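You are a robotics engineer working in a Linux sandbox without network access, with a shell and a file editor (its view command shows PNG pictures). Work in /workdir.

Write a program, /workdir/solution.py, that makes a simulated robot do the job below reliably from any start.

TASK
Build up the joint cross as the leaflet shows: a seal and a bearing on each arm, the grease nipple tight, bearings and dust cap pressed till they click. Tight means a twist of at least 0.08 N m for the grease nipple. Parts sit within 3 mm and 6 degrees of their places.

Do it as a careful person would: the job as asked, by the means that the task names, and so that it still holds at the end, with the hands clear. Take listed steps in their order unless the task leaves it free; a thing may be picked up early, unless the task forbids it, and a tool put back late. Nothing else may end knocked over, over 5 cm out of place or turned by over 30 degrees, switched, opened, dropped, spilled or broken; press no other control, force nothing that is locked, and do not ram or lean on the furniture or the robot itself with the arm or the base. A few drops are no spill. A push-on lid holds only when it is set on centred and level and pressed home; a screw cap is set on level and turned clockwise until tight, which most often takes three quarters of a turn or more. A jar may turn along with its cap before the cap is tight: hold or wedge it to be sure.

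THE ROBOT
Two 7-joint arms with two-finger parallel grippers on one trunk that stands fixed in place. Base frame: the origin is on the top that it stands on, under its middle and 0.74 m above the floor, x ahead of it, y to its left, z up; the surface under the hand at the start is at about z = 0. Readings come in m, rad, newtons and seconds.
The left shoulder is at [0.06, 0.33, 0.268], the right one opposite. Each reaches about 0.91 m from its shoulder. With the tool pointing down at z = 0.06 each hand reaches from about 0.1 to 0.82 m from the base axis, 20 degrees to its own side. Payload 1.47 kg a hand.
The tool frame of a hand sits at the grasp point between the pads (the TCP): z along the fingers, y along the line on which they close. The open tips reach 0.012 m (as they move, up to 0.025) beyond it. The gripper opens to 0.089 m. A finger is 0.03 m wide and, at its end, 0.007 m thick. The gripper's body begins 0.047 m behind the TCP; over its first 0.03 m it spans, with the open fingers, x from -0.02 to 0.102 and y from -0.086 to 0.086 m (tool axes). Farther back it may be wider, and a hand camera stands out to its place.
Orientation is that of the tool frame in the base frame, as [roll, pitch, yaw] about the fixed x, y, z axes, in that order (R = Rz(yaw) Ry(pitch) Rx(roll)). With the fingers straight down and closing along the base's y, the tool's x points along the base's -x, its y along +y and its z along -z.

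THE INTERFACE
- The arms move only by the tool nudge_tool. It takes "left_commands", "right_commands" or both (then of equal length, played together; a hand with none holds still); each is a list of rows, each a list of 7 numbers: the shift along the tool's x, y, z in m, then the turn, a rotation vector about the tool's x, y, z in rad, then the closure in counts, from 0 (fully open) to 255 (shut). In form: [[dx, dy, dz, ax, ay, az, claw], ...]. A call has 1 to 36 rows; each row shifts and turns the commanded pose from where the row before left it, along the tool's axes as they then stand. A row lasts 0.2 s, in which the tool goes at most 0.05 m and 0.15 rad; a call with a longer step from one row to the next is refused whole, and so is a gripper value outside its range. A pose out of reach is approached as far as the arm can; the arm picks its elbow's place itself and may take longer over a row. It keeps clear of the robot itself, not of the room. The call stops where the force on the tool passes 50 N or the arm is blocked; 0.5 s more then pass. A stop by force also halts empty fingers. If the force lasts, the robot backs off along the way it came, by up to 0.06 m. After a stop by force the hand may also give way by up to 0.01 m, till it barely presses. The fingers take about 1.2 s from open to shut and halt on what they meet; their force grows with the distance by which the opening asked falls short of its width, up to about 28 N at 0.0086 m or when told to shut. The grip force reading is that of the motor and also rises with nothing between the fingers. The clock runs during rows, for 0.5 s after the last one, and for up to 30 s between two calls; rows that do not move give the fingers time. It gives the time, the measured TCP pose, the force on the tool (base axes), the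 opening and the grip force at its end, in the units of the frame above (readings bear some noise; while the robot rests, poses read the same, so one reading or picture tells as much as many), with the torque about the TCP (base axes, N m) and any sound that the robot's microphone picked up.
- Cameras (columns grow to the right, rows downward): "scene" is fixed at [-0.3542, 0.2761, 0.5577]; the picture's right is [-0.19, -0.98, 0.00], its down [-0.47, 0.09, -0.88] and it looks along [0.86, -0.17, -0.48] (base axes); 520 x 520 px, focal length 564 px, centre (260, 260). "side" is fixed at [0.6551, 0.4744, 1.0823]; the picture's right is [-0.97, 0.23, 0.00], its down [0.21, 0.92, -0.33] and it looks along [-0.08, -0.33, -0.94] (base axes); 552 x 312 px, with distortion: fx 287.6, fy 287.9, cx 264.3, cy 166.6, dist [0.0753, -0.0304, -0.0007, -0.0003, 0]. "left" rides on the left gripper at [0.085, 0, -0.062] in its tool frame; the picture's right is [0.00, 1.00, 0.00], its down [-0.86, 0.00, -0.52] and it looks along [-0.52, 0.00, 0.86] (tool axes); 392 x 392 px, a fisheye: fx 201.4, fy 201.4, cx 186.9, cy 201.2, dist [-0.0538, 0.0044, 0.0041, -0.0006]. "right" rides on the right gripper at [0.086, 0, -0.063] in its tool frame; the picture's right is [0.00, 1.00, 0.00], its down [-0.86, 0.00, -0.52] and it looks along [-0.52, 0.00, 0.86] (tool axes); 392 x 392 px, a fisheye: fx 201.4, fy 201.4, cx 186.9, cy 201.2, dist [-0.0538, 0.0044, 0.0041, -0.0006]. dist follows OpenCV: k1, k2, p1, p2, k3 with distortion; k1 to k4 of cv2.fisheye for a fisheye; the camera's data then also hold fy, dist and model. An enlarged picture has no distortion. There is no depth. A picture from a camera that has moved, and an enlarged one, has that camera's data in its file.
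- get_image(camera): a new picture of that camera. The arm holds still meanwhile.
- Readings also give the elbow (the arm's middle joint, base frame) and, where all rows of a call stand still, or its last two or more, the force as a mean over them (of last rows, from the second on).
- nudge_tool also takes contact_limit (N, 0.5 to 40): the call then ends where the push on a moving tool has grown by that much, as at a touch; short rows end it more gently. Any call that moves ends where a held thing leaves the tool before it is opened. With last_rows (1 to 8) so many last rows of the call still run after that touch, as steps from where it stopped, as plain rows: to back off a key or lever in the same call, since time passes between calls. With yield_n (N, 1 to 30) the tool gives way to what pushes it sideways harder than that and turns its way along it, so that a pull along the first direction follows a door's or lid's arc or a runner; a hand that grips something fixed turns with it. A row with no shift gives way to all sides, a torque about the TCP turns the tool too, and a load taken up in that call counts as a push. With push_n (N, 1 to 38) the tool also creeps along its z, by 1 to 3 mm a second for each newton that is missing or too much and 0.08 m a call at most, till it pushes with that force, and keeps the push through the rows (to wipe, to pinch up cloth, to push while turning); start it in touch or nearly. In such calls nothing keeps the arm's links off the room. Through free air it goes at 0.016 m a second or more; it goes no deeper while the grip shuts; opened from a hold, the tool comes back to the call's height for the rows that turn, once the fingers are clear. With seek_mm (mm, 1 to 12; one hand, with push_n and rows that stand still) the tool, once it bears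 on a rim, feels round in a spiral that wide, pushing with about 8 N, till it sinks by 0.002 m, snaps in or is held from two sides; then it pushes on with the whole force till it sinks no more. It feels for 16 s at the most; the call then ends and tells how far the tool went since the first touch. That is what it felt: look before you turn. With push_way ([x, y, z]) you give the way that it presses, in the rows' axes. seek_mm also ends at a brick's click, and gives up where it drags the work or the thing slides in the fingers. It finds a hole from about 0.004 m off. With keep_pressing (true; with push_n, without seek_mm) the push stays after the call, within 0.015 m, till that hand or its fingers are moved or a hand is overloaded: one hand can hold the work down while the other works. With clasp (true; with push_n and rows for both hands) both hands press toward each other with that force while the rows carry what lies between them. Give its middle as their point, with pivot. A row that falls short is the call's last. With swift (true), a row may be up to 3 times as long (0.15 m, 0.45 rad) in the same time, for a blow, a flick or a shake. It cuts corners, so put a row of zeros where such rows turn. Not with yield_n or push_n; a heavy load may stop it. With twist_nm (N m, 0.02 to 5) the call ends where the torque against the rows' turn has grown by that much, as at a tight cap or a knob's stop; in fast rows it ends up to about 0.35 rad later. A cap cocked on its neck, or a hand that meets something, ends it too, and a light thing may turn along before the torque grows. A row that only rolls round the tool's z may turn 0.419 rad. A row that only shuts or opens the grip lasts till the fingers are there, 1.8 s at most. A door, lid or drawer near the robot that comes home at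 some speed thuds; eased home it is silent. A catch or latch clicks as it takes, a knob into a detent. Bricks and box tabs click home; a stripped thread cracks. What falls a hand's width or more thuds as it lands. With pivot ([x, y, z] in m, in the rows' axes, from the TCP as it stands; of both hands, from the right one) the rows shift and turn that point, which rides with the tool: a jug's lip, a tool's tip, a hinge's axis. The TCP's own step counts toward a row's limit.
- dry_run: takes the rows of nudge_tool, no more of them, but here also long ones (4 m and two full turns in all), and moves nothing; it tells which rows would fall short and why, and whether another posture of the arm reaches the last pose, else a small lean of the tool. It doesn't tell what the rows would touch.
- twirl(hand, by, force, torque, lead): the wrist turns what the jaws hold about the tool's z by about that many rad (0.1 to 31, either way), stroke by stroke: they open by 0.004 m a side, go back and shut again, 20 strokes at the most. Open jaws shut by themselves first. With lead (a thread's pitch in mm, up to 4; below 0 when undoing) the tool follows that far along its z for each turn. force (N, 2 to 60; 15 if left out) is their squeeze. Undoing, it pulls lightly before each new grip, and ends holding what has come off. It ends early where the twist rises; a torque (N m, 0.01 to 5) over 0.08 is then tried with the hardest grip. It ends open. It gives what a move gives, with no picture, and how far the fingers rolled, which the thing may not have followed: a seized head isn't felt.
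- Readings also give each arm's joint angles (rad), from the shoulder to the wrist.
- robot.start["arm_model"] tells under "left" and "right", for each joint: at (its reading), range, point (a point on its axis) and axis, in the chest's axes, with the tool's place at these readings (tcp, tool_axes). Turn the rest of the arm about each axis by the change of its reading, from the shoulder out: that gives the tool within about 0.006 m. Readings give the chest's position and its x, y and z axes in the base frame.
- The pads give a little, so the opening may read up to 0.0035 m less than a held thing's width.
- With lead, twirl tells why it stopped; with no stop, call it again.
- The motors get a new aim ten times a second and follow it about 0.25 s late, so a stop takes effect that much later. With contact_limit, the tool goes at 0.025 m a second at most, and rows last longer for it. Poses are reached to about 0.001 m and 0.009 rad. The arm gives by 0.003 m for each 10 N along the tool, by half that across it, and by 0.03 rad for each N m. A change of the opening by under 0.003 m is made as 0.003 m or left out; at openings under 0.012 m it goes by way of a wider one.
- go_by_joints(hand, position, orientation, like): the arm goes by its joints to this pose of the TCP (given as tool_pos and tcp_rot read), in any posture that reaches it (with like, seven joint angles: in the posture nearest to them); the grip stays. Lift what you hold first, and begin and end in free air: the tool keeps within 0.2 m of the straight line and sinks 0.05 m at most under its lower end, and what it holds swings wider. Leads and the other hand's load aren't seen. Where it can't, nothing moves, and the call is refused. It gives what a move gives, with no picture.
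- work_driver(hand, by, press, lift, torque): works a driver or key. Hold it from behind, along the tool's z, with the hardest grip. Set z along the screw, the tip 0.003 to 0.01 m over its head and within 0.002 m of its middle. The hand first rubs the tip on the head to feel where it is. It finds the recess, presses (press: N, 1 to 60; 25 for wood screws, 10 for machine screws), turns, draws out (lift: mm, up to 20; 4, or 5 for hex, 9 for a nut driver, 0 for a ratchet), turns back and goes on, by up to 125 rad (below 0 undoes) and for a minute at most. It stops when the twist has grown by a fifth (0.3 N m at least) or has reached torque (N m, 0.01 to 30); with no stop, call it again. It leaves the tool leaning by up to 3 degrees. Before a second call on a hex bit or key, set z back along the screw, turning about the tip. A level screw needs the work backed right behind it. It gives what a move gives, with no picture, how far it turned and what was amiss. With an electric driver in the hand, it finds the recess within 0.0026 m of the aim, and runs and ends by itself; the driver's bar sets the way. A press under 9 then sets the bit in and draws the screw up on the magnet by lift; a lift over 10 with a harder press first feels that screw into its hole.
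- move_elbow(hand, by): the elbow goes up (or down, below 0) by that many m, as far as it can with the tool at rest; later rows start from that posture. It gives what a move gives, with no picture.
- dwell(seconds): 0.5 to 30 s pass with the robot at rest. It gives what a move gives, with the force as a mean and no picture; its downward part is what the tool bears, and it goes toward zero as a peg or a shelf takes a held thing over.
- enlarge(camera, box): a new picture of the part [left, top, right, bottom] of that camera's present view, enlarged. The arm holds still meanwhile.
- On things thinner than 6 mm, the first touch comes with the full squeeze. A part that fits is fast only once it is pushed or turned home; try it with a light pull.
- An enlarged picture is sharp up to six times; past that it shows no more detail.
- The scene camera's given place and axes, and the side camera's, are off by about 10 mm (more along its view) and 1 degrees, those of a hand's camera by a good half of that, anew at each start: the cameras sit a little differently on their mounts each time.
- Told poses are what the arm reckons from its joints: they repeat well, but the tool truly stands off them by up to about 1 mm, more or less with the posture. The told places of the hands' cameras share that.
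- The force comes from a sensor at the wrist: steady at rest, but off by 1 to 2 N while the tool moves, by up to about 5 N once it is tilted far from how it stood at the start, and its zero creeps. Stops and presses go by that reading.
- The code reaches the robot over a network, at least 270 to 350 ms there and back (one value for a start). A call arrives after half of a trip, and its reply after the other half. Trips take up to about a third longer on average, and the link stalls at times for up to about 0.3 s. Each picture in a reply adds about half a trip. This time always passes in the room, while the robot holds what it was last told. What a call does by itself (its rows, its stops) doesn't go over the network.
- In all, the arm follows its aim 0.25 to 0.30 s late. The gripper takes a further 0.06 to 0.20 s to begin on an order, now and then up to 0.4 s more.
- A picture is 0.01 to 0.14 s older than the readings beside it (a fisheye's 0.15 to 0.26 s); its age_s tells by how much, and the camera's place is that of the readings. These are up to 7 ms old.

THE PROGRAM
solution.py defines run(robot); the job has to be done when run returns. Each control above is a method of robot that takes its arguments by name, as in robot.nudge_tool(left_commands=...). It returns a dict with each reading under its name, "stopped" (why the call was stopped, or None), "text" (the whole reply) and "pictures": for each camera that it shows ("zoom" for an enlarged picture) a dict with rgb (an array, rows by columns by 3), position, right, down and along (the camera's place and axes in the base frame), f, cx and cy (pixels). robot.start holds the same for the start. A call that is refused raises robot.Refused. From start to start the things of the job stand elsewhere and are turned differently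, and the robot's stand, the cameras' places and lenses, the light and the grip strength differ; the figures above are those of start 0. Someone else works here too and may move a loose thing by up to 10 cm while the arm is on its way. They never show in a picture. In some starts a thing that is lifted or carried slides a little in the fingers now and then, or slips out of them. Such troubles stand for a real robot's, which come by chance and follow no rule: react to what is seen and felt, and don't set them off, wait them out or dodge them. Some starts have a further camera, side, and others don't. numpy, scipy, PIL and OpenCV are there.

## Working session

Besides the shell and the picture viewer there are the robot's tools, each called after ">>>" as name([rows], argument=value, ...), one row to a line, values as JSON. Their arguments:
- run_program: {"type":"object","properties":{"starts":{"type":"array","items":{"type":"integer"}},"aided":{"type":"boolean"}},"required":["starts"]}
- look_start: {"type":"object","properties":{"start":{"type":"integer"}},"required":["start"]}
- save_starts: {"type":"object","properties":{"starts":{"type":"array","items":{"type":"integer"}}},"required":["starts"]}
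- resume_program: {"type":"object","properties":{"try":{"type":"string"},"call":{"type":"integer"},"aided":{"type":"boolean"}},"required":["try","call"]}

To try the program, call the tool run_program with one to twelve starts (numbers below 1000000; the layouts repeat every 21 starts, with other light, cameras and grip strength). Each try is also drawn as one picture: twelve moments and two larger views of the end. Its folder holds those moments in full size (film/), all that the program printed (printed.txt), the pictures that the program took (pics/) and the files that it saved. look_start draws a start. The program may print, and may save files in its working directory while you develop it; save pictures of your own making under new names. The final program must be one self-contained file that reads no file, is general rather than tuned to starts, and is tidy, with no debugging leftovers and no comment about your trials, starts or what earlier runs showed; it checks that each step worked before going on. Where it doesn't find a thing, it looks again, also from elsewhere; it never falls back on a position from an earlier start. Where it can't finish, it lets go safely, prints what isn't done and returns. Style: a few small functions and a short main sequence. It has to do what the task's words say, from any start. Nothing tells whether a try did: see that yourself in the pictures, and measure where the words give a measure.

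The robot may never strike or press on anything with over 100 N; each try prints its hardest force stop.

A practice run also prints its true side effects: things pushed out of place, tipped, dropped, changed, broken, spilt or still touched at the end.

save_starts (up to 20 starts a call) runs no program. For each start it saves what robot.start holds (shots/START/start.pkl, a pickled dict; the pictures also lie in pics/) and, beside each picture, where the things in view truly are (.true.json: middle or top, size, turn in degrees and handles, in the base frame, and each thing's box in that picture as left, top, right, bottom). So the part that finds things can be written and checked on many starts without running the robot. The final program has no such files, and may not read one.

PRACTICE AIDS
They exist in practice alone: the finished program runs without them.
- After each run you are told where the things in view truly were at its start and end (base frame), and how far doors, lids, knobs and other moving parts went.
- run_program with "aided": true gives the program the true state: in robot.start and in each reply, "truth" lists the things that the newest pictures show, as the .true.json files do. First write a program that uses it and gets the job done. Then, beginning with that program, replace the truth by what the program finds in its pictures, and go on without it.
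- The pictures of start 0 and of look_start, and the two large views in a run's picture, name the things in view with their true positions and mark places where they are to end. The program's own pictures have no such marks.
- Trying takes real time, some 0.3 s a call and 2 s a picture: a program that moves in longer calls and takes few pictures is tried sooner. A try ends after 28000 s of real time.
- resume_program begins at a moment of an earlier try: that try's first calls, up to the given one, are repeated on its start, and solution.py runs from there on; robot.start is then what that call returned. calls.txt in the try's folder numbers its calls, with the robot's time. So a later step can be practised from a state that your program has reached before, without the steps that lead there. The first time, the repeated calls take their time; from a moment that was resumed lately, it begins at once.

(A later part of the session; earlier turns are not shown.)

```bash
cd /workdir && cat src/f_job*
```

```text
# ---------------------------------------------------------------- the room, and finding things in it

def turned_over(kind, place, view):
    """Whether a view shows a bearing the other way round than this pose has it. Its needles are of brass."""
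    def warmth(*radii):
        pixels = view.project(carry(place, np.vstack([loop(radius, .0134 * np.sign(facing)) for radius in radii])))[0]
        red, _, blue = view.light[tuple(np.clip(pixels, 0, view.size - 1).astype(int).T[::-1])].T
        return np.median(np.log(red / blue))

    facing = unit((view.camera() - place)[:3, 3]) @ place[:3, 2]
    return kind is BEARING and abs(facing) > .3 and (warmth(.012, .018, .023) > warmth(.028) + .13) != (facing > 0)


class Thing:
    """A thing where it was last seen (None while held or lost). It may ride on a stand or be in a seat.

    `last` is the place where it was lost, `home` the one that it has been drawn away from. `balked` lists
    the arms that found no way to it, and `handy` tells that it has been set down to be taken up anew.
    """

    def __init__(self, kind, place=None, stand=None):
        self.kind, self.pose, self.stand, self.last, self.home = kind, place, stand, None, None
        self.seat, self.failures, self.balked = None, 0, []
        self.fast = self.done = self.handy = False

    def lose(self, place):
        self.pose = self.stand = self.seat = None
        self.fast, self.handy, self.last = False, False, place[:3, 3] * [1, 1, 0]


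class Job:
    """The robot with what is known of the bench and the things on it. One arm works at a time."""

    def __init__(self, robot):
        self.robot, self.arms = robot, [Arm(robot, side) for side in MIRROR]
        self.arm = self.bench = self.cross = None
        self.things, self.random = [], np.random.default_rng(0)

    def of_kind(self, kind):
        return [thing for thing in self.things if thing.kind is kind]

    def other(self, arm):
        return self.arms[arm is self.arms[0]]

    def clutter(self, *but):
        return [item for thing in self.things if thing.pose is not None and thing not in but
                for item in placed(thing.pose, thing.kind.solids)]

    def solids(self, arm, *but, parked=False):
        """All that an arm has to keep off."""
        other = self.other(arm)
        balls = other.balls(other.parking if parked else None)
        balls[COLUMN:, 3] += .015
        return MAST + placed(self.bench, WALLS) + self.clutter(*but) + [solid(pose(ball[:3]), ball[3] + .002) for ball in balls if ball[3] > .03]

    def places(self, step, margin=.02):
        return carry(self.bench, grid(np.arange(margin - .7, .7 - margin, step), np.arange(margin - .42, .42 - margin, step), 0))

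    def view(self, picture, arm=None):
        view = View(picture, arm)
        view.hide(np.vstack([each.balls() for each in self.arms] + [TRUNK_BALLS]))
        return view

    def look(self, camera):
        arm = next((arm for arm in self.arms if arm.side == camera), None)
        return self.view(self.robot.get_image(camera=camera)['pictures'][camera], arm)

    def singling_out(self, thing, views):
        """The views with the other known things covered."""
        cover = [moved(each.pose, each.kind.balls) for each in self.things if each.pose is not None and thing not in (each, each.stand)]
        return [view.without(np.vstack(cover + [np.zeros((0, 4))])) for view in views]

    def spot(self, thing, views, places, step, rests=None):
        """Where the colours of a thing show best: pose and likeness."""
        kind, views = thing.kind, self.singling_out(thing, views)
        places = places[distance(self.clutter(thing, *(each for each in self.things if each.kind is not kind)), places) > .02]
        return max((search(views, kind.marks, places, step, 23, rest) for rest in rests or kind.rests), key=lambda item: item[1])

    def track(self, thing, views):
        """Follows a thing, with all that rides on it, as far as it may have been moved. Tells whether it shows."""
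        old, kind = thing.pose, thing.kind
        new, score = self.spot(thing, views, disc(old[:3, 3], .125, .012 if len(kind.marks) > 60 else .007), .01,
                               [shifted(old, old[:3, 3] * [-1, -1, 0])])
        if score < .45:
            return False
        if score < likeness(self.singling_out(thing, views), kind.marks, old) + .2:
            new = old
        alike = headings(new, 360 if kind is HOLDER else 10 if kind.holds and abs(old[2, 2]) > .5 else 180)
        new = min(alike, key=lambda T: gap_between(T, old))
        if kind is CRADLE or kind is HOLDER:
            fitted, _, found = max((fit(kind.model, T, views, [.004, .004, 0, 0, 0, .06], self.clutter(thing),
                                        spans=(.008, .006, .004, .003, .002, .0015)) for T in (old, new)), key=lambda item: item[2])
            new = fitted if found > .45 else new if gap_between(old, new) > .025 else old
        self.shift(thing, new)
        return True

    def shift(self, thing, new):
        change = new @ inv(thing.pose)
        for each in self.things:
            if each is thing or each.stand is thing:
                each.pose = change @ each.pose

    # ------------------------------------------------------------ getting about

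    def travel(self, arm, q):
        """Takes an arm to a posture through free air. Tells whether a way was found."""
        nodes = route(arm.side, arm.q, q, arm.hand(), self.solids(arm))
        try:
            for node in [] if nodes is None else nodes[1:]:
                arm.swing(node)
        except self.robot.Refused:
            return False
        return nodes is not None

    def go(self, arm, paths, width=None, but=(), costs=0):
        """Takes an arm to the start of the easiest of these paths, and gives that path's index."""
        index, q, cost = ways(arm.side, paths, hand_balls(arm.width if width is None else width), self.solids(arm, *but))
        cost = cost + (costs + np.zeros(len(paths)))[index] + .08 * norm(q - arm.q, axis=1) + .15 * bool(arm.part) * norm((q - arm.q)[:, :6], axis=1)
        for best in varied(cost, q, 2, 5):
            if self.travel(arm, q[best]):
                return index[best]
        raise Trouble(f'the {arm.side} arm finds no way')

    def approach(self, thing, paths, width, costs):
        """Takes whichever empty hand can follow one of these paths at a thing to its start. Gives the arm and the path."""
        for arm in (self.arm, self.other(self.arm)):
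            if len(ways(arm.side, paths, hand_balls(width), self.solids(arm, thing, parked=True))[0]):
                self.engage(arm)
                arm.grip(width)
                path = paths[self.go(arm, paths, but=[thing], costs=np.array(costs))]
                arm.rest()
                return arm, path
        raise Trouble(f'no hand can get at the {thing.kind.name}')

    def watch(self, arm, place, far, leans=(0, .3, -.3, .6, -.6, .9, -.9), shun=(), past=()):
        """Points a hand camera at a place from that far off: if it can, not from the sides to shun, and past some solids."""
        paths, costs = [], []
        for lean, yaw in product(leans, np.arange(0, 6.2, .52) + self.random.uniform(0, .52)):
            T = frame((0, 0, 0), -Z, heading(yaw)) @ pose(turn=lean * Y)
            camera = T @ arm.mount
            paths.append([shifted(T, place - far * camera[:3, 2] - camera[:3, 3])])
            free = distance(past, place - np.outer(np.arange(.03, .15, .01), camera[:3, 2]), .03).min()
            costs.append(abs(lean - leans[0]) - 60 * free + sum(np.exp(2 * (heading(yaw) @ old[:3, 0] - 1)) for old in shun))
        self.go(arm, paths, costs=np.array(costs))
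        arm.rest()

    def parkings(self, arm):
        """Postures well clear of the room, the work and the other arm, the best first."""
        q = self.random.uniform([-2.9, -1.2, -.3, .7, -.3, .5, 0], [2.9, .3, .3, 2.7, .3, 1.9, 0], (800, 7)) + arm.q * [0, 0, 0, 0, 0, 0, 1]
        gap = np.minimum(clearance(arm.side, q, arm.hand(), self.solids(arm)).min(1), .04)
        busy = [solid(pose(thing.pose[:3, 3] * [1, 1, 0]), .1, .55) for thing in self.things if thing.kind is not LEAFLET and thing.pose is not None]
        busy.append(solid(pose(carry(MIRROR[self.other(arm).side], SHOULDER[None])[0]), .25))
        middles = arm_balls(arm.side, q, arm.hand()[-6:])[0]
        room = distance(busy, middles, .4).mean(1) + .1 * np.minimum(middles[:, -6:, 2].min(1), .35)
        return q[varied(.012 * norm(q - arm.q, axis=1) - room - 10 * gap, q[:, :1], .25, 8)]

    def engage(self, arm):
        """Sets an arm to work, with the other one out of its way."""
        if arm is not self.arm:
            other = self.other(arm)
            if not any(self.travel(other, q) for q in [other.parking, *self.parkings(other)]):
                raise Trouble(f'the {other.side} arm cannot make way')
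            other.parking, self.arm = other.q, arm
        if not arm.calibrated:
            self.calibrate(arm)

    # ------------------------------------------------------------ measuring

    def cross_model(self):
        """The edges of the cross with its bearings, and the bulk of the other things."""
        firm = [part for part in self.of_kind(BEARING) if part.done]
        return (CROSS.model + [Turned(BEARING_PROFILE, at=BEARING.joint.seats[part.seat]) for part in firm], self.clutter(self.cross, *firm))

    def calibrate(self, arm):
        """Measures the cross and the hand camera's true place together, from several sides."""
        views, (model, blockers), first = [], self.cross_model(), not self.other(arm).calibrated
        if first:
            self.watch(arm, self.cross.pose[:3, 3], .38)
            if not self.track(self.cross, [self.look(arm.side)]):
                self.seek(self.cross)
        for far, lean in ((.32, 0), (.2, .1), (.28, .6), (.2, -.1), (.24, .35)) * 2:
            cross, arm.mount = self.cross.pose, MOUNT
            self.watch(arm, cross[:3, 3] + .06 * Z, far, (lean, lean + .25, lean - .25), [view.tool for view in views])
            views.append(arm.close_up(cross[:3, 3] + .06 * Z, .125))
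            if len(views) < 5:
                continue
            for seen, spans in (([view.tinted(GREEN) for view in views], (.025, .02, .015, .01, .007, .005)),
                                (views, (.005, .004, .003, .002, .0012, .0007, .0005, .0005))):
                cross, change, found = fit(model, cross, seen, [.01, .01, .001, 0, 0, .05], blockers,
                                           mount_slack=[.006, .006, .01, .015, .015, .015], spans=spans)
                arm.mount = arm.mount @ change
            if found > .55:
                if first:
                    self.cross.pose = shifted(cross, -cross[2, 3] * Z)
                arm.bias, arm.calibrated = (self.cross.pose - cross)[:3, 3], True
                arm.pose, arm.aim = shifted(arm.pose, arm.bias), shifted(arm.aim, arm.bias)
                return
        raise Trouble('the cross cannot be measured')

    def survey(self):
        """Finds the bench with its walls, the leaflet, the cross and the cradles in the first pictures."""
        arms = {arm.side: arm for arm in self.arms}
        views = [self.view(picture, arms.get(camera)) for camera, picture in self.robot.start['pictures'].items()]
        span = np.arange(-.6, .61, .1)
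        self.bench = search(views, BENCH_MARKS, grid(span, span, 0), .1, 35)[0]
        leaflet, self.cross = Thing(LEAFLET), Thing(CROSS)
        self.things += [leaflet, self.cross, Thing(CRADLE), Thing(CRADLE)]
        leaflet.pose = self.spot(leaflet, views, self.places(.05, .1), .05)[0]
        # The wall is on the long side where the leaflet stands, and no camera is behind it.
        across = carry(inv(self.bench), np.array([leaflet.pose[:3, 3]] + [view.camera()[:3, 3] for view in views]))[:, 1]
        if across[0] - (across[1:] - across[1:].clip(-.5, .5)).sum() < 0:
            self.bench = self.bench @ pose(turn=np.pi * Z)
        self.cross.pose = self.spot(self.cross, views, self.places(.03, .08), .03)[0]
        for cradle in self.of_kind(CRADLE):
            place, score = self.spot(cradle, views, self.places(.03, .08), .03)
            cradle.pose = place if score > .55 else None
        for arm in self.arms:
            arm.parking = self.parkings(arm)[0]

    def seek(self, thing):
        """Looks for a thing all over the bench, from one place after another, till a close look bears it out."""
        step = .03 if thing.kind is CRADLE or thing.kind is CROSS else .008
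        near = self.cross.pose[:3, 3] if thing.last is None else thing.last
        places, spots, before, decoys = self.places(step), self.places(.26, .16), [], np.zeros((0, 4))
        for k, spot in enumerate([near, near, near, *spots[np.argsort(norm(spots - near, axis=1))]]):
            if k == 3 and thing.kind is NIPPLE:
                thing.pose, thing.stand = self.cross.pose @ pose(TOP_Z * Z) @ NIPPLE.rests[0], self.cross
                if self.inspect(thing, TOP_Z):
                    return
            try:
                self.watch(self.arm, spot, .42, shun=before[-2:])
            except Trouble:
                continue
            before.append(self.arm.pose)
            view = self.look(self.arm.side)
            if thing.last is not None and k < 2:
                self.follow_stands(near, [view], (LEAFLET, CRADLE, HOLDER), .3)
            shown = places[np.isfinite(view.project(places)[1]) & (norm(places - spot, axis=1) < (.2 if k < 2 and thing.last is not None else .8))]
            for _ in range(2):
                place, score = self.spot(thing, [view.without(decoys)], shown, step)
                if score < .6:
                    break
                thing.pose = place
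                if not thing.kind.holds or self.inspect(thing):
                    return
                decoys = np.vstack([decoys, np.r_[place[:3, 3], bulk(thing.kind)]])
        thing.last = near
        raise Trouble(f'the {thing.kind.name} is nowhere to be seen')

    def follow_stands(self, place, views, kinds=(CRADLE, HOLDER), within=.14):
        for stand in sum(map(self.of_kind, kinds), []):
            if norm(stand.pose[:3, 3] - place) < within:
                self.track(stand, views)

    def two_views(self, arm, part, rests):
        """Close pictures of a part from two sides that show it, and the place where the lines of sight meet."""
        place, tried, close, lines = part.pose[:3, 3], [], [], []
        self.engage(arm)
        while len(close) < 2 and len(tried) - len(close) < 3:
            self.watch(arm, place, .2, shun=tried or [arm.pose], past=self.clutter(part))
            tried.append(arm.pose)
            wide = self.look(arm.side)
            self.follow_stands(place, [wide])
            seen, score = self.spot(part, [wide], disc(place, .04, .008), .008, rests)
            if score > .45:
                place, ray = seen[:3, 3], unit((seen - wide.camera())[:3, 3])
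                close.append(arm.close_up(place, bulk(part.kind) + .025))
                lines.append((wide, 1.01 * np.eye(3) - np.outer(ray, ray), place))
        if lines:
            place = np.linalg.solve(sum(across for _, across, _ in lines), sum(across @ point for _, across, point in lines))
        return [wide for wide, _, _ in lines], close, place

    def inspect(self, part, level=0):
        """Goes to see how a loose part lies, at or a little above this level. Tells whether it is there; else it counts as lost."""
        kind, place, close, found = part.kind, part.pose, [], 0
        rests = [shifted(rest, level * Z) for rest in kind.rests]
        for arm in (self.arm, self.other(self.arm)):
            try:
                wide, close, middle = self.two_views(arm, part, rests)
                break
            except Trouble as trouble:
                print(trouble)
        if close:
            leaning = [rest @ pose(turn=lean * Y) for rest in rests if abs(rest[2, 2]) < .5 for lean in (.7, -.7, 1.57, -1.57)]
            lies = [T for lie in rests + leaning for T in headings(shifted(lie, middle * [1, 1, 0]), 15 if abs(lie[2, 2]) < .9 else 360)]
            span = np.linspace(-.018, .018, 13)
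            guesses = [place] + scan(kind.model, lies, close, grid(span, span, np.linspace(-.003, .03, 12)))[:10]
            place, found = best_fit(kind.model, guesses, close, [.003, .003, .003, .15, .15, .2], self.clutter(part))
        balls = moved(place, kind.balls)
        borne = -.012 < (np.minimum(distance(self.clutter(part), balls[:, :3]), balls[:, 2]) - balls[:, 3]).min() < .004
        if found < .45 or not borne or max(likeness([view], kind.marks, place) for view in wide) < .4:
            part.lose(part.pose)
            return False
        if any(turned_over(kind, place, view) for view in close):
            place = place @ pose(turn=np.pi * X)
        for rest in kind.rests:
            if abs(place[2, 3] - rest[2, 3]) < .003 and abs(place[2, 2] - rest[2, 2]) < (.08 if abs(rest[2, 2]) < .5 else .003):
                place = pose((place - rest)[:3, 3] * [1, 1, 0], np.arctan2(place[1, 2], place[0, 2]) * Z) @ rest
        part.pose, part.stand = place, None
        return True

    def sight(self, arm, part):
        """Measures where a loose part now is, from where the hand is. It counts as lost if it doesn't show."""
        wide, old, kind = [self.look(arm.side)], part.pose, part.kind
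        self.follow_stands(old[:3, 3], wide)
        if not part.stand:
            self.track(part, wide)
        view, guesses = arm.close_up(part.pose[:3, 3], bulk(kind) + .022), [part.pose]
        if not part.stand:
            guesses += [old] + scan(kind.model, headings(part.pose, 360 if abs(old[2, 2]) > .5 else 10), [view], disc(0, .016, .002))[:4]
        place, found = best_fit(kind.model, guesses, [view], [.003, .003, 0, 0, 0, .04 if part.stand else .2], self.clutter(part))
        either_way_round = np.sign(place[:3, 2] @ old[:3, 2]) if kind is SEAL else 1
        part.pose = frame(place[:3, 3], either_way_round * place[:3, 2], old[:3, 0])
        if found < (.42 if part.stand or likeness(wide, kind.marks, place) > .3 else .65):
            part.lose(old)
```

```bash
cd /workdir && cat src/g_steps*
```

```text
# ---------------------------------------------------------------- choosing how to handle a part

def pick_path(T, aside):
    return [T @ pose(-.08 * Z), T @ pose(-.04 * Z), T, shifted(T, aside + .008 * Z), shifted(T, aside + .07 * Z)]


def way_out(job, part):
    """How a part has to be drawn aside, if at all, before it can be lifted."""
    def merit(aside):
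        path = chain(0 * Z, aside + .008 * Z, aside + .07 * Z, gap=.012)[1:]
        return min((distance(solids, balls[:, :3] + path[:, None]) - balls[:, 3]).min(), .003) - .1 * norm(aside)

    balls, solids = moved(part.pose, part.kind.balls), job.clutter(part)
    return max([0 * Z, *loop(.055, 0, 24)], key=merit)


def place_path(T, run_up):
    above = (.06 + .035 * unit(run_up)[2]) * Z
    return [shifted(T, above - run_up), shifted(T, -run_up), T, T @ pose(-.06 * Z)]


def tilt(T):
    return np.arccos(np.clip(-T[2, 2], -1, 1))


# A place to bring a part to: the index if it is a seat, the pose, the last stretch of the way, the drawback.
Goal = namedtuple('Goal', 'seat pose run_up cost')


def free_seats(job, kind):
    """The seats that a part of this kind can go to."""
    taken, joint = [part.seat for part in job.of_kind(kind)], kind.joint
    seats = [(k, job.cross.pose @ seat @ pose(-joint.short * Z)) for k, seat in enumerate(joint.seats) if k not in taken]
    return [Goal(k, T, (joint.depth + .013) * T[:3, 2], 0) for k, T in seats]


def deliveries(goals, held, step):
    """Tool paths that bring a part, held in this way, to one of the goals: paths, goals and costs."""
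    found = [(place_path(T @ inv(held), goal.run_up), goal) for goal in goals for T in spins(goal.pose, step) if tilt(T @ inv(held)) < 1.6]
    return [path for path, _ in found], [goal for _, goal in found], np.array([goal.cost + .7 * tilt(path[2]) for path, goal in found])


def delivery_cost(arm, hold, tool, goals, solids, most):
    """The cost of the easiest delivery from a hold, looked for among the cheap goals first."""
    paths, _, costs = deliveries(goals, inv(tool), max(hold.step, 30))
    least = np.inf
    for batch in np.array_split(np.argsort(costs), len(costs) // 40 + 1):
        if len(batch) and costs[batch[0]] + .3 < min(least, most):
            index, _, cost = ways(arm.side, [paths[k] for k in batch], hand_balls(hold.release), solids)
            least = min([least, *(cost + costs[batch][index])])
    return least


def pick_costs(arm, hold, tools, solids, aside=0 * Z):
    """The cost of taking a part with each of these tool poses."""
    costs, upright = np.full(len(tools), np.inf), np.array([k for k, T in enumerate(tools) if tilt(T) < 1.25], int)
    if len(upright):
        index, _, cost = ways(arm.side, [pick_path(tools[k], aside) for k in upright], hand_balls(hold.opening), solids)
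        np.minimum.at(costs, upright[index], cost)
    return costs + [.7 * tilt(T) for T in tools]


def fitting_costs(job, part, places, most=6.):
    """Roughly what it costs to take a part from each of these poses and fit it."""
    costs, seats = np.full(len(places), most), free_seats(job, part.kind)
    for extra, arm in ((0, job.arm), (1.5, job.other(job.arm))):
        solids = job.solids(arm, part, parked=True)
        for hold, tool in ((hold, tool) for hold in part.kind.holds if hold.fitting for tool in hold.tools):
            left = np.nonzero(costs == most)[0]
            picks = pick_costs(arm, hold, [T @ tool for k in left for T in spins(places[k], 60)], solids).reshape(-1, 6).min(1)
            if np.isfinite(picks).any():
                costs[left] = np.minimum(extra + picks + delivery_cost(arm, hold, tool, seats, solids, most), most)
    return costs


def free_rests(job, part, arm):
    """Ways to set a part down at roomy places on the bench, from which it can best be fitted."""
    places, shoulder, goals = job.places(.04, .1), carry(MIRROR[arm.side], SHOULDER[None] * [1, 1, 0]), []
    cramp = (3 * np.abs(norm(places - shoulder, axis=1) - .48) + norm(places - job.cross.pose[:3, 3], axis=1)
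             - 10 * distance(job.solids(arm, part, parked=True), places + grid(0, 0, [.02, .14])[:, None], .14).min(0))
    for best in varied(cramp, places / .12, 6, 3):
        goals += [Goal(None, T, -.03 * Z, cramp[best] + 1.5 * k ** 2) for k, rest in enumerate(part.kind.rests)
                  for T in headings(shifted(rest, places[best]), 45 if abs(rest[2, 2]) < .5 else 360)]
    costs = fitting_costs(job, part, [goal.pose for goal in goals]) + [goal.cost for goal in goals]
    return [goal._replace(cost=cost) for goal, cost in zip(goals, costs - costs.min())]


def plan(job, part, to_fit):
    """The best way to take a part: arm, hold, tool pose on the part, and whether it can then be fitted. Or None."""
    best, least, detour, aside = None, np.inf, 9 if part.handy else 2.5, way_out(job, part)
    rests = cache(lambda arm: free_rests(job, part, arm))
    choices = [(1.5 * (arm is not job.arm) + 3 * part.balked.count(arm) + detour * (not direct) + hold.cost
                + part.failures * job.random.uniform(0, 1), arm, hold, direct)
               for arm in job.arms for hold in part.kind.holds for direct in {False, to_fit and hold.fitting}]
    for extra, arm, hold, direct in sorted(choices, key=lambda choice: choice[0]):
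        if extra > least:
            break
        solids, picks = job.solids(arm, part, parked=True), []
        for tool in hold.tools:
            tools = [T @ tool for T in spins(np.eye(4), hold.step)]
            costs = pick_costs(arm, hold, part.pose @ tools, solids, aside) + part.failures * job.random.uniform(0, .5, len(tools))
            picks += [(extra + costs.min(), tools[costs.argmin()])] if costs.min() < least else []
        for cost, tool in sorted(picks, key=lambda pick: pick[0]):
            cost += delivery_cost(arm, hold, tool, free_seats(job, part.kind) if direct else rests(arm), solids, least - cost)
            if cost < least:
                best, least = (arm, hold, tool, direct), cost
    return best


# ---------------------------------------------------------------- handling a part

def take(arm, part, hold, path):
    """Grips a part that has just been measured, and lifts it."""
    above, _, there, drawn_out, lifted = path
    arm.settle(above)
    if not arm.slide(there, step=.005, rest=2, contact_limit=10):
        raise Trouble(f'the fingers met something on their way to the {part.kind.name}')
    arm.grip(0)
    arm.part, arm.hold, arm.held = part, hold, inv(there) @ part.pose
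    if not arm.holding():
        arm.part = None
        arm.grip(hold.opening)
        raise Trouble(f'the fingers missed the {part.kind.name}')
    part.pose = part.stand = None
    if arm.slide(drawn_out, step=.005):
        arm.slide(lifted, step=.008)


def purchases(thing, way):
    """Spots where the finger tips can slide a thing this way, with their drawbacks: on top of a stand, or behind a part."""
    balls, middle = moved(thing.pose, thing.kind.balls), thing.pose[:3, 3]
    if thing.kind.holds:
        low = max((balls[:, 2] - balls[:, 3]).min(), 0) + .002
        spots = np.r_[middle[:2], low] - np.outer(np.arange(0, .08, .003), way)
        return [(spots[np.argmax((cdist(spots[:, :2], balls[:, :2]) - balls[:, 3]).min(1) > .015)], 0)]
    ahead, aside, _ = carry(inv(frame(middle, Z, way)), balls[:, :3]).T
    return sorted(zip(balls[:, :3], 40 * np.abs(aside) - 10 * ahead), key=lambda item: item[1])[:2]


def drag(job, thing, shifts):
    """Slides a thing along the bench with the shut finger tips, by one of these shifts, and sees where it went."""
    paths, costs = [], []
    for rank, shift in enumerate(shifts):
        for spot, drawback in purchases(thing, unit(shift)):
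            for T in (S @ tips for S in spins(pose(spot), 30) for tips in SHUT_TIPS):
                paths.append([T @ pose(-.07 * Z), shifted(T, .02 * Z), T, shifted(T, shift), shifted(T, shift) @ pose(-.06 * Z)])
                costs.append(.2 * rank + drawback + tilt(T))
    arm, (_, near, start, end, _) = job.approach(thing, paths, 0, costs)
    if not arm.slide(near, step=.005, contact_limit=10):
        raise Trouble(f'the fingers met something on their way to the {thing.kind.name}')
    arm.settle(shifted(start, .003 * Z))
    if thing.kind.holds:
        arm.feel(start, -Z, 2)
    else:
        arm.feel(shifted(start, -.008 * Z), -Z, 16)
    arm.slide(shifted(arm.aim, (end - start)[:3, 3]), step=.004, contact_limit=20)
    job.shift(thing, shifted(thing.pose, (arm.pose - start)[:3, 3] * [1, 1, 0]))
    arm.slide(shifted(arm.pose, .008 * Z), step=.004)
    arm.slide(arm.aim @ pose(-.06 * Z), step=.01, rest=3)
    if thing.kind.holds:
        return job.inspect(thing)
    job.watch(arm, thing.pose[:3, 3], .3, past=job.clutter(thing))
    return job.track(thing, [job.look(arm.side)])


def draw_out(job, thing):
    """Slides a part that no hand can take, or the stand that it rides on, to where there is more room."""
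    def room(shift):
        along, above = ((distance(solids, balls[:, :3] + np.linspace(start, end, 12)[:, None]) - balls[:, 3]).min(1)
                        for start, end in ((0 * Z, shift), (shift, shift + .16 * Z)))
        return above.min() + 10 * min(along.min() - min(along[0], .005), 0)

    load = [each for each in job.things if thing in (each, each.stand)]
    balls, solids = np.vstack([moved(each.pose, each.kind.balls) for each in load]), job.solids(job.arm, *load, parked=True)
    if thing.kind.holds:
        return drag(job, thing, sorted(loop(.06, 0, 16), key=room)[:-10:-1])
    thing.home = thing.pose[:3, 3] if thing.home is None else thing.home
    drag(job, thing, [max(loop(.095, 0, 24), key=room)])


def pick_up(job, part, to_fit):
    """Goes to a part, measures it and takes it up. Tells whether it can be fitted from that hold."""
    for _ in range(5):
        if part.pose is None:
            job.seek(part)
        choice, expected = plan(job, part, to_fit), part.pose
        if choice is None:
            if part.stand or job.inspect(part, TOP_Z * (expected[2, 3] > TOP_Z)) and norm((expected - part.pose)[:3, 3]) < .002:
                draw_out(job, part.stand or part)
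            continue
        arm, hold, tool, direct = choice
        job.engage(arm)
        arm.grip(hold.opening)
        try:
            job.go(arm, [pick_path(expected @ tool, way_out(job, part))], but=[part])
        except Trouble:
            part.balked.append(arm)
            raise
        arm.rest()
        job.sight(arm, part)
        if part.pose is not None and gap_between(expected, part.pose) < .04:
            path = pick_path(part.pose @ tool, way_out(job, part))
            if (norm(ways(arm.side, [path], hand_balls(hold.opening), job.solids(arm, part))[1] - arm.q, axis=1) < .8).any():
                take(arm, part, hold, path)
                return direct
    raise Trouble(f'the {part.kind.name} could not be taken up')


def fetch(job, part):
    """Takes up a part so that it can be fitted. One that lies awkwardly is first moved to a handier place."""
    for _ in range(4):
        if pick_up(job, part, True):
            return
        set_down(job, job.arm)
    raise Trouble(f'the {part.kind.name} cannot be held for fitting')


def bring(job, arm, goals, step):
    """Carries the held part to the run-up of the easiest goal, and gives that goal."""
    paths, goals, costs = deliveries(goals, arm.held, step)
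    if not paths or not arm.holding():
        raise Trouble(f'the {arm.part.kind.name} cannot be carried on')
    best = job.go(arm, paths, arm.hold.release, costs=costs)
    if not arm.slide(paths[best][1], step=.005, rest=3, contact_limit=12):
        raise Trouble(f'the {arm.part.kind.name} did not get to its place')
    return goals[best]


def measure_held(job, arm, goal):
    """Measures how the part lies in the fingers, and gives the picture, which shows the way to the goal too."""
    kind, place = arm.part.kind, arm.pose @ arm.held
    view = arm.close_up(.7 * place[:3, 3] + .3 * goal[:3, 3], bulk(kind) + .025)
    slide, twist = min(bulk(kind) / 10, .003), .06 if arm.hold is SEAL.holds[-1] else .015
    slack = [slide, .0005, slide, twist, .08, twist]
    place, found = best_fit(kind.model, spins(place, 30)[:2 if kind is NIPPLE else 1], [view], slack, job.clutter(), arm.pose)
    if found < .45 or not arm.holding():
        raise Trouble(f'the {kind.name} is not in the fingers as it should be')
    arm.held = inv(arm.pose) @ place
    if arm.part.last is not None and turned_over(kind, place, view):
        arm.held = arm.held @ pose(turn=np.pi * X)
        raise Trouble('the bearing is held the wrong way round')
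    return view


def lined_up(arm, goal):
    """The tool pose that puts the held part on the goal, turned no more than that takes."""
    return frame(goal[:3, 3], goal[:3, 2], (arm.pose @ arm.held)[:3, 0]) @ inv(arm.held)


def let_go(arm):
    arm.part.pose, arm.part = arm.pose @ arm.held, None
    arm.grip(arm.hold.release)
    arm.slide(arm.aim @ pose(-.06 * Z), step=.008, rest=3)


def set_down(job, arm, blind=False):
    """Sets the held part down on the bench, gently. If it can't be measured first, it has to be looked for again."""
    part = arm.part
    _, goal, run_up, _ = bring(job, arm, free_rests(job, part, arm), arm.hold.step)
    if not blind:
        measure_held(job, arm, goal)
    there = lined_up(arm, goal)
    arm.settle(shifted(there, -run_up / (1 if blind else 6)))
    arm.feel(shifted(there, -.001 * Z), -Z, 2)
    let_go(arm)
    part.pose, part.handy = goal, True
    if blind:
        part.lose(goal)


def put_on(job, arm):
    """Puts the held part on a free seat of the cross, presses it on and lets go."""
    part, joint = arm.part, arm.part.kind.joint
    seat, goal, run_up, _ = bring(job, arm, free_seats(job, part.kind), 15)
    way, clicks = unit(run_up), arm.clicks
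    for miss in (0, .0008, .0014, .002):
        view, (model, blockers) = measure_held(job, arm, goal), job.cross_model()
        cross, _, found = fit(model, job.cross.pose, [view], [.0006, .0006, .0003, 0, 0, 0],
                              blockers + placed(arm.pose @ arm.held, part.kind.solids), spans=(.0015, .001, .0007, .0005))
        # A seal can stretch over its arm on the side away from the fingers, but not where they hold it.
        aside = miss * unit(np.cross(way, job.random.normal(size=3))) + (part.kind is SEAL) * (.0007 + miss) * arm.toward_pads()
        there = shifted(lined_up(arm, goal), aside + (found > .4) * (cross - job.cross.pose)[:3, 3])
        hand = moved(there, hand_balls(arm.width))
        if (distance(job.clutter(), hand[:, :3]) - hand[:, 3]).min() < -.001:
            raise Trouble(f'the {part.kind.name} has slid too far in the fingers')
        arm.settle(shifted(there, -(joint.depth + .003) * way))
        if arm.feel(shifted(there, -.3 * joint.depth * way), way, min(joint.force, 10)) < .2 * joint.depth or not arm.holding():
            break
        arm.slide(shifted(there, -run_up), step=.005, rest=3)
    else:
        raise Trouble(f'the {part.kind.name} does not go on')
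    if arm.clicks == clicks and arm.holding():
        arm.feel(shifted(there, .0025 * way), way, joint.force)
    arm.ease_off(way)
    part.seat, part.fast = seat, arm.clicks > clicks
    let_go(arm)


def reach_seat(job, part):
    """Brings empty fingers near a part and sees that it is on the cross. Gives the arm and its path from there."""
    joint = part.kind.joint
    seat = job.cross.pose @ joint.seats[part.seat]
    run_up = (joint.short + .012) * seat[:3, 2]
    paths = [place_path(T @ tool, run_up) for tool in joint.tools for T in spins(seat, 15) if tilt(T @ tool) < 1.3]
    arm, path = job.approach(part, paths, joint.opening, [tilt(path[2]) for path in paths])
    short_of_seat(job, part)
    return arm, path


def push_home(job, part):
    """Pushes a part on to its stop with empty fingers."""
    arm, (_, before, there, _) = reach_seat(job, part)
    way, clicks = unit((there - before)[:3, 3]), arm.clicks
    if not arm.slide(before, step=.005, contact_limit=10):
        raise Trouble(f'the fingers met something in front of the {part.kind.name}')
    arm.settle(before)
    arm.feel(shifted(there, .004 * way), way, part.kind.joint.force)
    part.fast |= arm.clicks > clicks or part.kind is SEAL
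    arm.slide(shifted(there, -.008 * way), step=.004)
    arm.slide(arm.aim @ pose(-.06 * Z), step=.01, rest=3)


def screw_tight(job, part):
    """Turns the nipple in till the wrist feels the twist asked for."""
    arm, (_, before, there, _) = reach_seat(job, part)
    arm.settle(before)
    if not arm.slide(there, step=.002, rest=2, contact_limit=8):
        raise Trouble('the fingers met something round the grease nipple')
    for _ in range(4):
        arm.read(job.robot.twirl(hand=arm.side, by=16, force=20, torque=.12, lead=1))
        part.fast = 'twist' in (arm.stopped or '')
        if arm.stopped:
            break
    arm.aim = arm.pose
    arm.grip(part.kind.joint.opening)
    arm.slide(arm.aim @ pose(-.06 * Z), step=.01, rest=3)


def short_of_seat(job, part):
    """Measures how far a part on the cross still is from home. It counts as lost if it doesn't show there."""
    kind, seat = part.kind, job.cross.pose @ part.kind.joint.seats[part.seat]
    view = job.arm.close_up(seat[:3, 3], bulk(kind) + .02)
    guesses = [T @ pose(-short * Z) for short in np.arange(0, kind.joint.short + .007, .003)
               for T in spins(seat, 20)[:3 if kind is NIPPLE else 1]]
    place, found = best_fit(kind.model, guesses, [view], [.0005, .0005, .003, .01, .01, .1 * (kind is NIPPLE)], job.clutter(part), seat, ())
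    if found < .35:
        part.lose(seat)
        raise Trouble(f'the {kind.name} is no longer on the cross')
    part.pose = place
    return (seat - place)[:3, 3] @ seat[:3, 2]


def mount(job, part):
    """Fits one part, or goes on with it, and checks that it is home. One that stays jammed is to come off again."""
    again = part.seat is not None
    if not again:
        fetch(job, part)
        put_on(job, job.arm)
    if again or not part.fast:
        (screw_tight if part.kind is NIPPLE else push_home)(job, part)
    short = short_of_seat(job, part)
    part.done = part.fast and short < .002
    if not part.done:
        if again and short > .5 * part.kind.joint.depth and part.kind is not NIPPLE:
            part.seat, part.fast = None, False
            job.inspect(part)
        raise Trouble(f'the {part.kind.name} is not home')


def recover(job):
    """Gets the working hand empty and into free air after a step that failed."""
    arm = job.arm
    for blind in (False, False, True, True, True):
        arm.rest()
        arm.aim = arm.pose
        if arm.part and not arm.holding():
            arm.part.lose(arm.pose)
            arm.part = None
        for back in (arm.pose @ pose(-.05 * Z), shifted(arm.pose, .05 * Z)):
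            if len(ways(arm.side, [[back]], hand_balls(arm.width), job.solids(arm))[0]):
                arm.slide(back, step=.005, contact_limit=15)
                break
        try:
            return arm.part and set_down(job, arm, blind)
        except Trouble as trouble:
            print(trouble)
    # No way was found to a free place: the part is lowered on to whatever lies below it.
    arm.slide(shifted(arm.pose, -arm.pose[2, 3] * Z), contact_limit=4)
    part = arm.part
    let_go(arm)
    part.lose(part.pose)


# ---------------------------------------------------------------- the job

def take_stock(job):
    """Finds the parts: the rings in their cradles, the cap on its holder and the nipple."""
    middle = job.cross.pose[:3, 3]
    job.engage(min(job.arms, key=lambda arm: abs(norm(carry(MIRROR[arm.side], SHOULDER[None]) - middle) - .5)))
    for cradle in job.of_kind(CRADLE):
        if cradle.pose is None:
            job.seek(cradle)
        job.things += [Thing(kind, cradle.pose @ slot, cradle) for kind in (SEAL, BEARING) for slot in SLOTS[kind.name]]
    holder = Thing(HOLDER)
    job.seek(holder)
    job.things += [holder, Thing(CAP, holder.pose @ PEG, holder), Thing(NIPPLE)]


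def clear_away(job, nipple):
    """Lays the nipple aside if the bearings would bar the way to it."""
    if nipple.pose is None:
        job.seek(nipple)
    if norm((nipple.pose - job.cross.pose)[:2, 3]) < .145:
        pick_up(job, nipple, False)
        set_down(job, job.arm)


def push_back(job, stand):
    """Slides a stand that has been drawn out back to where it stood."""
    for _ in range(3):
        if stand.home is not None and norm(stand.home - stand.pose[:3, 3]) > .025:
            drag(job, stand, [.9 * (stand.home - stand.pose[:3, 3])])


def attempt(job, step, part):
    """Tries a step. If it fails, the hand is cleared and the failure is counted against the part."""
    try:
        step(job, part)
        return True
    except Trouble as trouble:
        print(trouble)
        part.failures += 1
        recover(job)
        return False


def mount_all(job, kind):
    """Fits all parts of a kind, the nearest first. A part that gives trouble again and again waits for the others."""
    def order(part):
        return part.failures // 3, not part.failures, 0 if part.pose is None else norm((part.pose - job.cross.pose)[:2, 3])

    while left := [part for part in job.of_kind(kind) if not part.done]:
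        part = min(left, key=order)
        if part.failures > 6:
            raise Trouble(f'the {kind.name} could not be fitted')
        attempt(job, mount, part)


def run(robot):
    job = Job(robot)
    try:
        job.survey()
        take_stock(job)
        any(attempt(job, clear_away, *job.of_kind(NIPPLE)) for _ in range(3))
        for kind in (SEAL, BEARING, NIPPLE, CAP):
            mount_all(job, kind)
    except (Trouble, robot.Refused) as trouble:
        print('Stopped:', trouble)
    for stand in job.of_kind(CRADLE) + job.of_kind(HOLDER):
        any(attempt(job, push_back, stand) for _ in range(3))
    if job.arm:
        job.travel(job.arm, job.arm.parking)
    for kind in (SEAL, BEARING, NIPPLE, CAP):
        missing = len(kind.joint.seats) - sum(part.done for part in job.of_kind(kind))
        if missing:
            print(f'Not done: {missing} x {kind.name}')
```

```bash
cd /workdir && cat runs/037_start87/log.txt | cut -c1-220 | head -120; sed -n '135,152p' runs/037_start87/calls.txt | cut -c1-420
```

```text
   spot leaflet 0.80 [0.562 0.063 0.   ] x [-0.59 -0.81  0.  ] z [0. 0. 1.]
   spot cross 0.69 [0.156 0.092 0.   ] x [-0.71  0.71  0.  ] z [0. 0. 1.]
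   spot cradle 0.93 [0.321 0.268 0.   ] x [-0.62 -0.78  0.  ] z [0. 0. 1.]
   spot cradle 0.89 [0.49  0.424 0.   ] x [-0.71 -0.7   0.  ] z [0. 0. 1.]
   spot cross 0.79 [0.158 0.086 0.   ] x [-0.7  -0.71  0.  ] z [0. 0. 1.]
   posture off 13 [ 1.75 -0.01  0.    2.07 -0.57  1.35  2.14] [1.471, -0.007, 0.276, 2.073, -0.569, 1.353, 2.143]
   #0 calibrate cross found 0.20 at [0.1588 0.0814 0.0013] moved [ 1.3 -4.6  1.3] turn [ 0.     0.    -0.002] 
   mount [ 0.0834  0.0013 -0.0585] [-0.4097 -0.4134  1.5227]
   #0 calibrate cross found 0.83 at [0.1591 0.0814 0.0003] moved [ 0.4 -0.1 -1. ] turn [ 0.     0.    -0.003] 
   mount [ 0.0862  0.0025 -0.0563] [-0.4171 -0.4276  1.5225]
   posture off 22 [ 1.62 -0.06  0.    1.89  0.    1.31 -1.13] [1.351, -0.065, 0.257, 1.892, 0.016, 1.311, -1.138]
   spot holder 0.68 [ 0.042 -0.115  0.   ] x [-0.87 -0.49  0.  ] z [0. 0. 1.]
[24 t52] clear_away ====
   spot grease nipple 0.80 [0.058 0.099 0.008] x [0. 0. 1.] z [-0.6  0.8  0. ]
   spot grease nipple 0.95 [0.051 0.103 0.008] x [0. 0. 1.] z [0.8  0.59 0.  ]
   spot grease nipple 0.94 [0.052 0.099 0.008] x [0. 0. 1.] z [0.95 0.33 0.  ]
   #1 inspect grease nipple found 0.76 at [0.0544 0.1027 0.008 ] moved [-3.5  3.4 -0.5] turn [ 0.004 -0.     1.673] 
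   spot grease nipple 0.92 [0.052 0.102 0.008] x [0. 0. 1.] z [0.88 0.48 0.  ]
   #2 sight grease nipple found 0.88 at [0.0544 0.1028 0.0085] moved [-0.   0.1  0. ] turn [0.    0.    0.002] 
[42 t83] take right grease nipple hold 2 tilt 0 aside 0.00 x -0.010
   call 45 nudge_tool   p [0.0478 0.1106 0.0281] F [-0.2, 0.5, 0.0] w 0.0396
[48 t97] set_down w 0.0289
   call 49 go_by_joints stopped (right hand): the held thing left the {'heard': 'thud', 'stopped (right hand)': 'the held thing left the tool; the commanded pose is now the measured one'} p [0.0491 0.1347 0.1469] F [-0.1
the right arm was stopped on its way
[49 t99] recover !!!!
   call 50 dwell  {'heard': 'thud'} p [0.0491 0.1346 0.1467] F [-0.1, 0.3, 0.0] w 0.0
   call 51 nudge_tool   p [0.0484 0.126  0.1959] F [-0.2, 0.3, -0.1] w 0.0
[51 t104] clear_away ====
   spot holder 0.14 [-0.101 -0.143  0.   ] x [-0.83  0.55  0.  ] z [0. 0. 1.]
   spot grease nipple 0.34 [-0.02   0.321  0.008] x [0. 0. 1.] z [0.99 0.11 0.  ]
   spot holder 1.40 [ 0.041 -0.115  0.   ] x [-0.81 -0.58  0.  ] z [0. 0. 1.]
   #3 track holder found 0.69 at [ 0.0407 -0.1152  0.    ] moved [-1.1 -0.4  0. ] turn [0.    0.    0.056] 
   #4 track holder found 0.69 at [ 0.0407 -0.1152  0.    ] moved [-1.1 -0.4  0. ] turn [0.    0.    0.056] 
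   spot grease nipple 0.25 [ 0.151 -0.012  0.008] x [0. 0. 1.] z [-0.37  0.93  0.  ]
   spot grease nipple 0.32 [ 0.002 -0.164  0.008] x [0. 0. 1.] z [0.57 0.82 0.  ]
   spot grease nipple 0.26 [0.165 0.12  0.121] x [0. 0. 1.] z [ 0.17 -0.99  0.  ]
   spot grease nipple 0.33 [0.17  0.038 0.121] x [0. 0. 1.] z [ 0.05 -1.    0.  ]
   spot grease nipple 0.33 [0.201 0.087 0.121] x [0. 0. 1.] z [-0.83  0.55  0.  ]
   spot grease nipple 0.32 [-0.015  0.321  0.008] x [0. 0. 1.] z [ 0.95 -0.31  0.  ]
   spot grease nipple 0.26 [ 0.005 -0.145  0.008] x [0. 0. 1.] z [-0.3   0.96  0.  ]
   spot grease nipple 0.26 [0.309 0.169 0.008] x [0. 0. 1.] z [0.38 0.93 0.  ]
   spot grease nipple 0.26 [-0.002 -0.131  0.008] x [0. 0. 1.] z [ 0.59 -0.8   0.  ]
   spot grease nipple 0.26 [0.314 0.166 0.008] x [0. 0. 1.] z [-0.36 -0.93  0.  ]
   spot grease nipple 0.25 [0.47  0.319 0.008] x [0. 0. 1.] z [-0.55 -0.84  0.  ]
   spot grease nipple 0.34 [0.531 0.544 0.008] x [0. 0. 1.] z [-0.48 -0.88  0.  ]
   spot grease nipple 0.38 [0.545 0.549 0.008] x [0. 0. 1.] z [-0.77 -0.64  0.  ]
the grease nipple is nowhere to be seen
[108 t208] recover !!!!
   call 110 nudge_tool   p [0.4161 0.2944 0.2996] F [-0.2, 0.0, -0.6] w 0.0
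[110 t214] clear_away ====
   REFUSED 112 go_by_joints it found no way there; nothing moved [ 1.75 -0.43  0.    2.24  0.    1.33 -2.54]
   spot holder 0.81 [ 0.058 -0.098  0.   ] x [-0.65 -0.76  0.  ] z [0. 0. 1.]
   #5 track holder found 0.69 at [ 0.0402 -0.1133  0.    ] moved [-0.5  1.9  0. ] turn [0.    0.    0.015] 
   #6 track holder found 0.51 at [ 0.0579 -0.0986  0.    ] moved [-0.2 -0.4  0. ] turn [ 0.     0.    -0.026] 
   spot grease nipple 0.26 [0.222 0.236 0.008] x [0. 0. 1.] z [ 0.86 -0.51  0.  ]
   spot holder 1.02 [ 0.042 -0.114  0.   ] x [-0.84 -0.54  0.  ] z [0. 0. 1.]
   #7 track holder found 0.57 at [ 0.0412 -0.1143  0.    ] moved [ 1. -1.  0.] turn [ 0.     0.    -0.001] 
   #8 track holder found 0.57 at [ 0.0412 -0.1143  0.    ] moved [ 1. -1.  0.] turn [ 0.     0.    -0.001] 
   spot grease nipple 0.26 [ 0.152 -0.014  0.008] x [0. 0. 1.] z [-0.58  0.81  0.  ]
   spot grease nipple 0.35 [-0.02   0.319  0.009] x [0. 0. 1.] z [-1.   -0.06  0.  ]
   spot grease nipple 0.26 [0.175 0.032 0.121] x [0. 0. 1.] z [-0.32  0.95  0.  ]
   spot grease nipple 0.33 [0.148 0.042 0.121] x [0. 0. 1.] z [0.26 0.97 0.  ]
   spot grease nipple 0.32 [0.203 0.072 0.121] x [0. 0. 1.] z [-0.94 -0.35  0.  ]
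   posture off 135 [ 1.78  0.06  0.    1.75  0.    1.33 -2.02] [1.511, 0.068, 0.283, 1.747, -0.017, 1.333, -2.005]
   spot grease nipple 0.31 [-0.018  0.328  0.008] x [0. 0. 1.] z [ 0.98 -0.2   0.  ]
   spot grease nipple 0.38 [-0.025  0.322  0.008] x [0. 0. 1.] z [-0.98 -0.17  0.  ]
   spot grease nipple 0.31 [-0.018 -0.133  0.008] x [0. 0. 1.] z [0.92 0.4  0.  ]
   posture off 146 [-0.7  -1.29  0.09  2.26  0.29  1.91  1.19] [0.689, -0.794, -0.112, 2.028, 2.885, -1.644, -0.869]
   call 148 go_by_joints stopped (right hand): passed its limit at 50  {'stopped (right hand)': 'the force on the tool passed its limit at 50 N (the readings are from after the stop); the commanded pose is now the measur
   posture off 148 [ 0.02 -0.84 -0.16  2.14  2.07 -0.77 -0.68] [0.271, -0.822, -0.145, 2.103, 2.342, -1.089, -0.731]
   spot grease nipple 0.39 [-0.026  0.328  0.008] x [0. 0. 1.] z [-1.   -0.08  0.  ]
   spot grease nipple 0.36 [0.544 0.532 0.008] x [0. 0. 1.] z [0.65 0.76 0.  ]
   spot grease nipple 0.26 [0.408 0.503 0.008] x [0. 0. 1.] z [0.72 0.69 0.  ]
   spot grease nipple 0.38 [0.31  0.377 0.008] x [0. 0. 1.] z [-0.65  0.76  0.  ]
the grease nipple is nowhere to be seen
[166 t320] recover !!!!
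   call 168 nudge_tool   p [0.5733 0.1885 0.2991] F [-0.2, -0.1, -0.5] w 0.0
[168 t326] mount ==== seal
   spot cradle 1.07 [0.316 0.265 0.   ] x [-0.67 -0.75  0.  ] z [0. 0. 1.]
   #9 track cradle found 0.56 at [0.3176 0.2677 0.    ] moved [-3.5 -0.1  0. ] turn [ 0.    0.   -0.01] 
   #10 track cradle found 0.56 at [0.3176 0.2677 0.    ] moved [-3.5 -0.1  0. ] turn [ 0.    0.   -0.01] 
   #11 sight seal found 0.90 at [0.2548 0.2535 0.037 ] moved [-0.2 -0.8  0. ] turn [ 0.     0.    -0.002] 
[174 t333] take right seal hold 0 tilt 0 aside 0.00 x 0.037
   call 178 nudge_tool   p [0.2318 0.2249 0.0594] F [-0.2, 0.1, -0.3] w 0.03
[181 t349] put_on w 0.0100
   #12 measure_held seal found 0.98 at [0.2526 0.0814 0.0774] moved [-0.6 -0.1  0.5] turn [-0.002  0.015 -0.011] 
   #13 put_on cross found 0.78 at [0.1591 0.0808 0.    ] moved [-0.1 -0.6  0. ] turn [ 0.  0. -0.] 
[198 t374] push_home 
   #14 short_of_seat seal found 0.76 at [0.223  0.0814 0.0778] moved [ -0.2  -0.4 -12.8] turn [-0.003  0.019  0.   ] 
   call 204 nudge_tool   p [0.2575 0.0815 0.0957] F [0.1, 0.3, -0.3] w 0.0451
   #15 short_of_seat seal found 0.75 at [0.211  0.0815 0.0779] moved [-0.1 -0.2 -0.8] turn [-0.001  0.013  0.   ] 
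[222 t410] mount ==== seal
   spot cradle 0.82 [0.32  0.268 0.   ] x [-0.6 -0.8  0. ] z [0. 0. 1.]
   #16 track cradle found 0.57 at [0.3178 0.2673 0.    ] moved [ 0.1 -0.3  0. ] turn [0.    0.    0.004] 
   #17 track cradle found 0.57 at [0.3178 0.2673 0.    ] moved [ 0.1 -0.3  0. ] turn [0.    0.    0.004] 
   #18 sight seal found 0.96 at [0.3181 0.3311 0.037 ] moved [-0.  -0.2  0. ] turn [ 0.     0.    -0.004] 
[227 t416] take right seal hold 0 tilt 0 aside 0.00 x 0.037
   call 229 nudge_tool   p [0.2942 0.3023 0.0589] F [0.0, 0.2, -0.3] w 0.0303
[232 t428] put_on w 0.0100
   #19 measure_held seal found 1.00 at [0.1588 0.1749 0.0778] moved [-0.2  0.1  0. ] turn [-0.004  0.008  0.001] 
   #20 put_on cross found 0.74 at [ 0.1597  0.0814 -0.    ] moved [ 0.6  0.1 -0. ] turn [ 0.  0. -0.] 
[251 t458] push_home 
   #21 short_of_seat seal found 0.71 at [0.1592 0.1456 0.0777] moved [ -0.3  -0.5 -13.3] turn [-0.002  0.019 -0.   ] 
   call 257 nudge_tool   p [0.1581 0.1801 0.0963] F [0.3, 0.5, -0.3] w 0.0451
   #22 short_of_seat seal found 0.75 at [0.1593 0.1324 0.0776] moved [-0.4 -0.4 -0. ] turn [-0.002  0.012 -0.   ] 
[275 t492] mount ==== seal
   spot cradle 0.96 [0.485 0.417 0.   ] x [-0.73 -0.69  0.  ] z [0. 0. 1.]
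   #23 track cradle found 0.48 at [0.4901 0.4252 0.    ] moved [0.3 1.4 0. ] turn [ 0.     0.    -0.006] 
   #24 track cradle found 0.48 at [0.4901 0.4252 0.    ] moved [0.3 1.4 0. ] turn [ 0.     0.    -0.006] 
   #25 sight seal found 0.96 at [0.4221 0.4151 0.037 ] moved [-4.3 -3.6  0. ] turn [0.    0.    0.006] 
[281 t501] take right seal hold 0 tilt 45 aside 0.00 x 0.037
   call 283 nudge_tool   p [0.4292 0.4224 0.0794] F [0.0, 0.3, -0.1] w 0.0303
[286 t514] put_on w 0.0100
   #26 measure_held seal found 1.00 at [ 0.1595 -0.0121  0.0779] moved [0.2 0.  0.4] turn [-0.003 -0.011 -0.004] 
   #27 put_on cross found 0.74 at [ 0.1588  0.0809 -0.0002] moved [-0.4 -0.4 -0.2] turn [ 0.  0. -0.] 
[312 t550] push_home 
   #28 short_of_seat seal found 0.76 at [0.1588 0.0166 0.0777] moved [ -0.3  -0.7 -13.8] turn [ 0.    -0.008  0.   ] 
   call 317 nudge_tool   p [ 0.1594 -0.0171  0.096 ] F [0.1, 0.2, 0.0] w 0.0451
   #29 short_of_seat seal found 0.81 at [0.1589 0.0312 0.0779] moved [-0.1 -0.6  0.9] turn [ 0.002  0.006 -0.   ] 
[333 t581] mount ==== seal
135 261.9 s dwell
136 262.2 s get_image
137 267.6 s go_by_joints
138 269.1 s dwell
139 269.4 s get_image
140 271.5 s go_by_joints
141 273.1 s go_by_joints
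142 274.5 s dwell
143 274.9 s get_image
144 280.7 s go_by_joints
145 285.5 s go_by_joints
146 287.1 s go_by_joints
147 288.5 s go_by_joints
148 290.3 s go_by_joints
149 292.0 s go_by_joints
150 293.6 s go_by_joints
151 295.9 s go_by_joints
152 297.5 s go_by_joints
```

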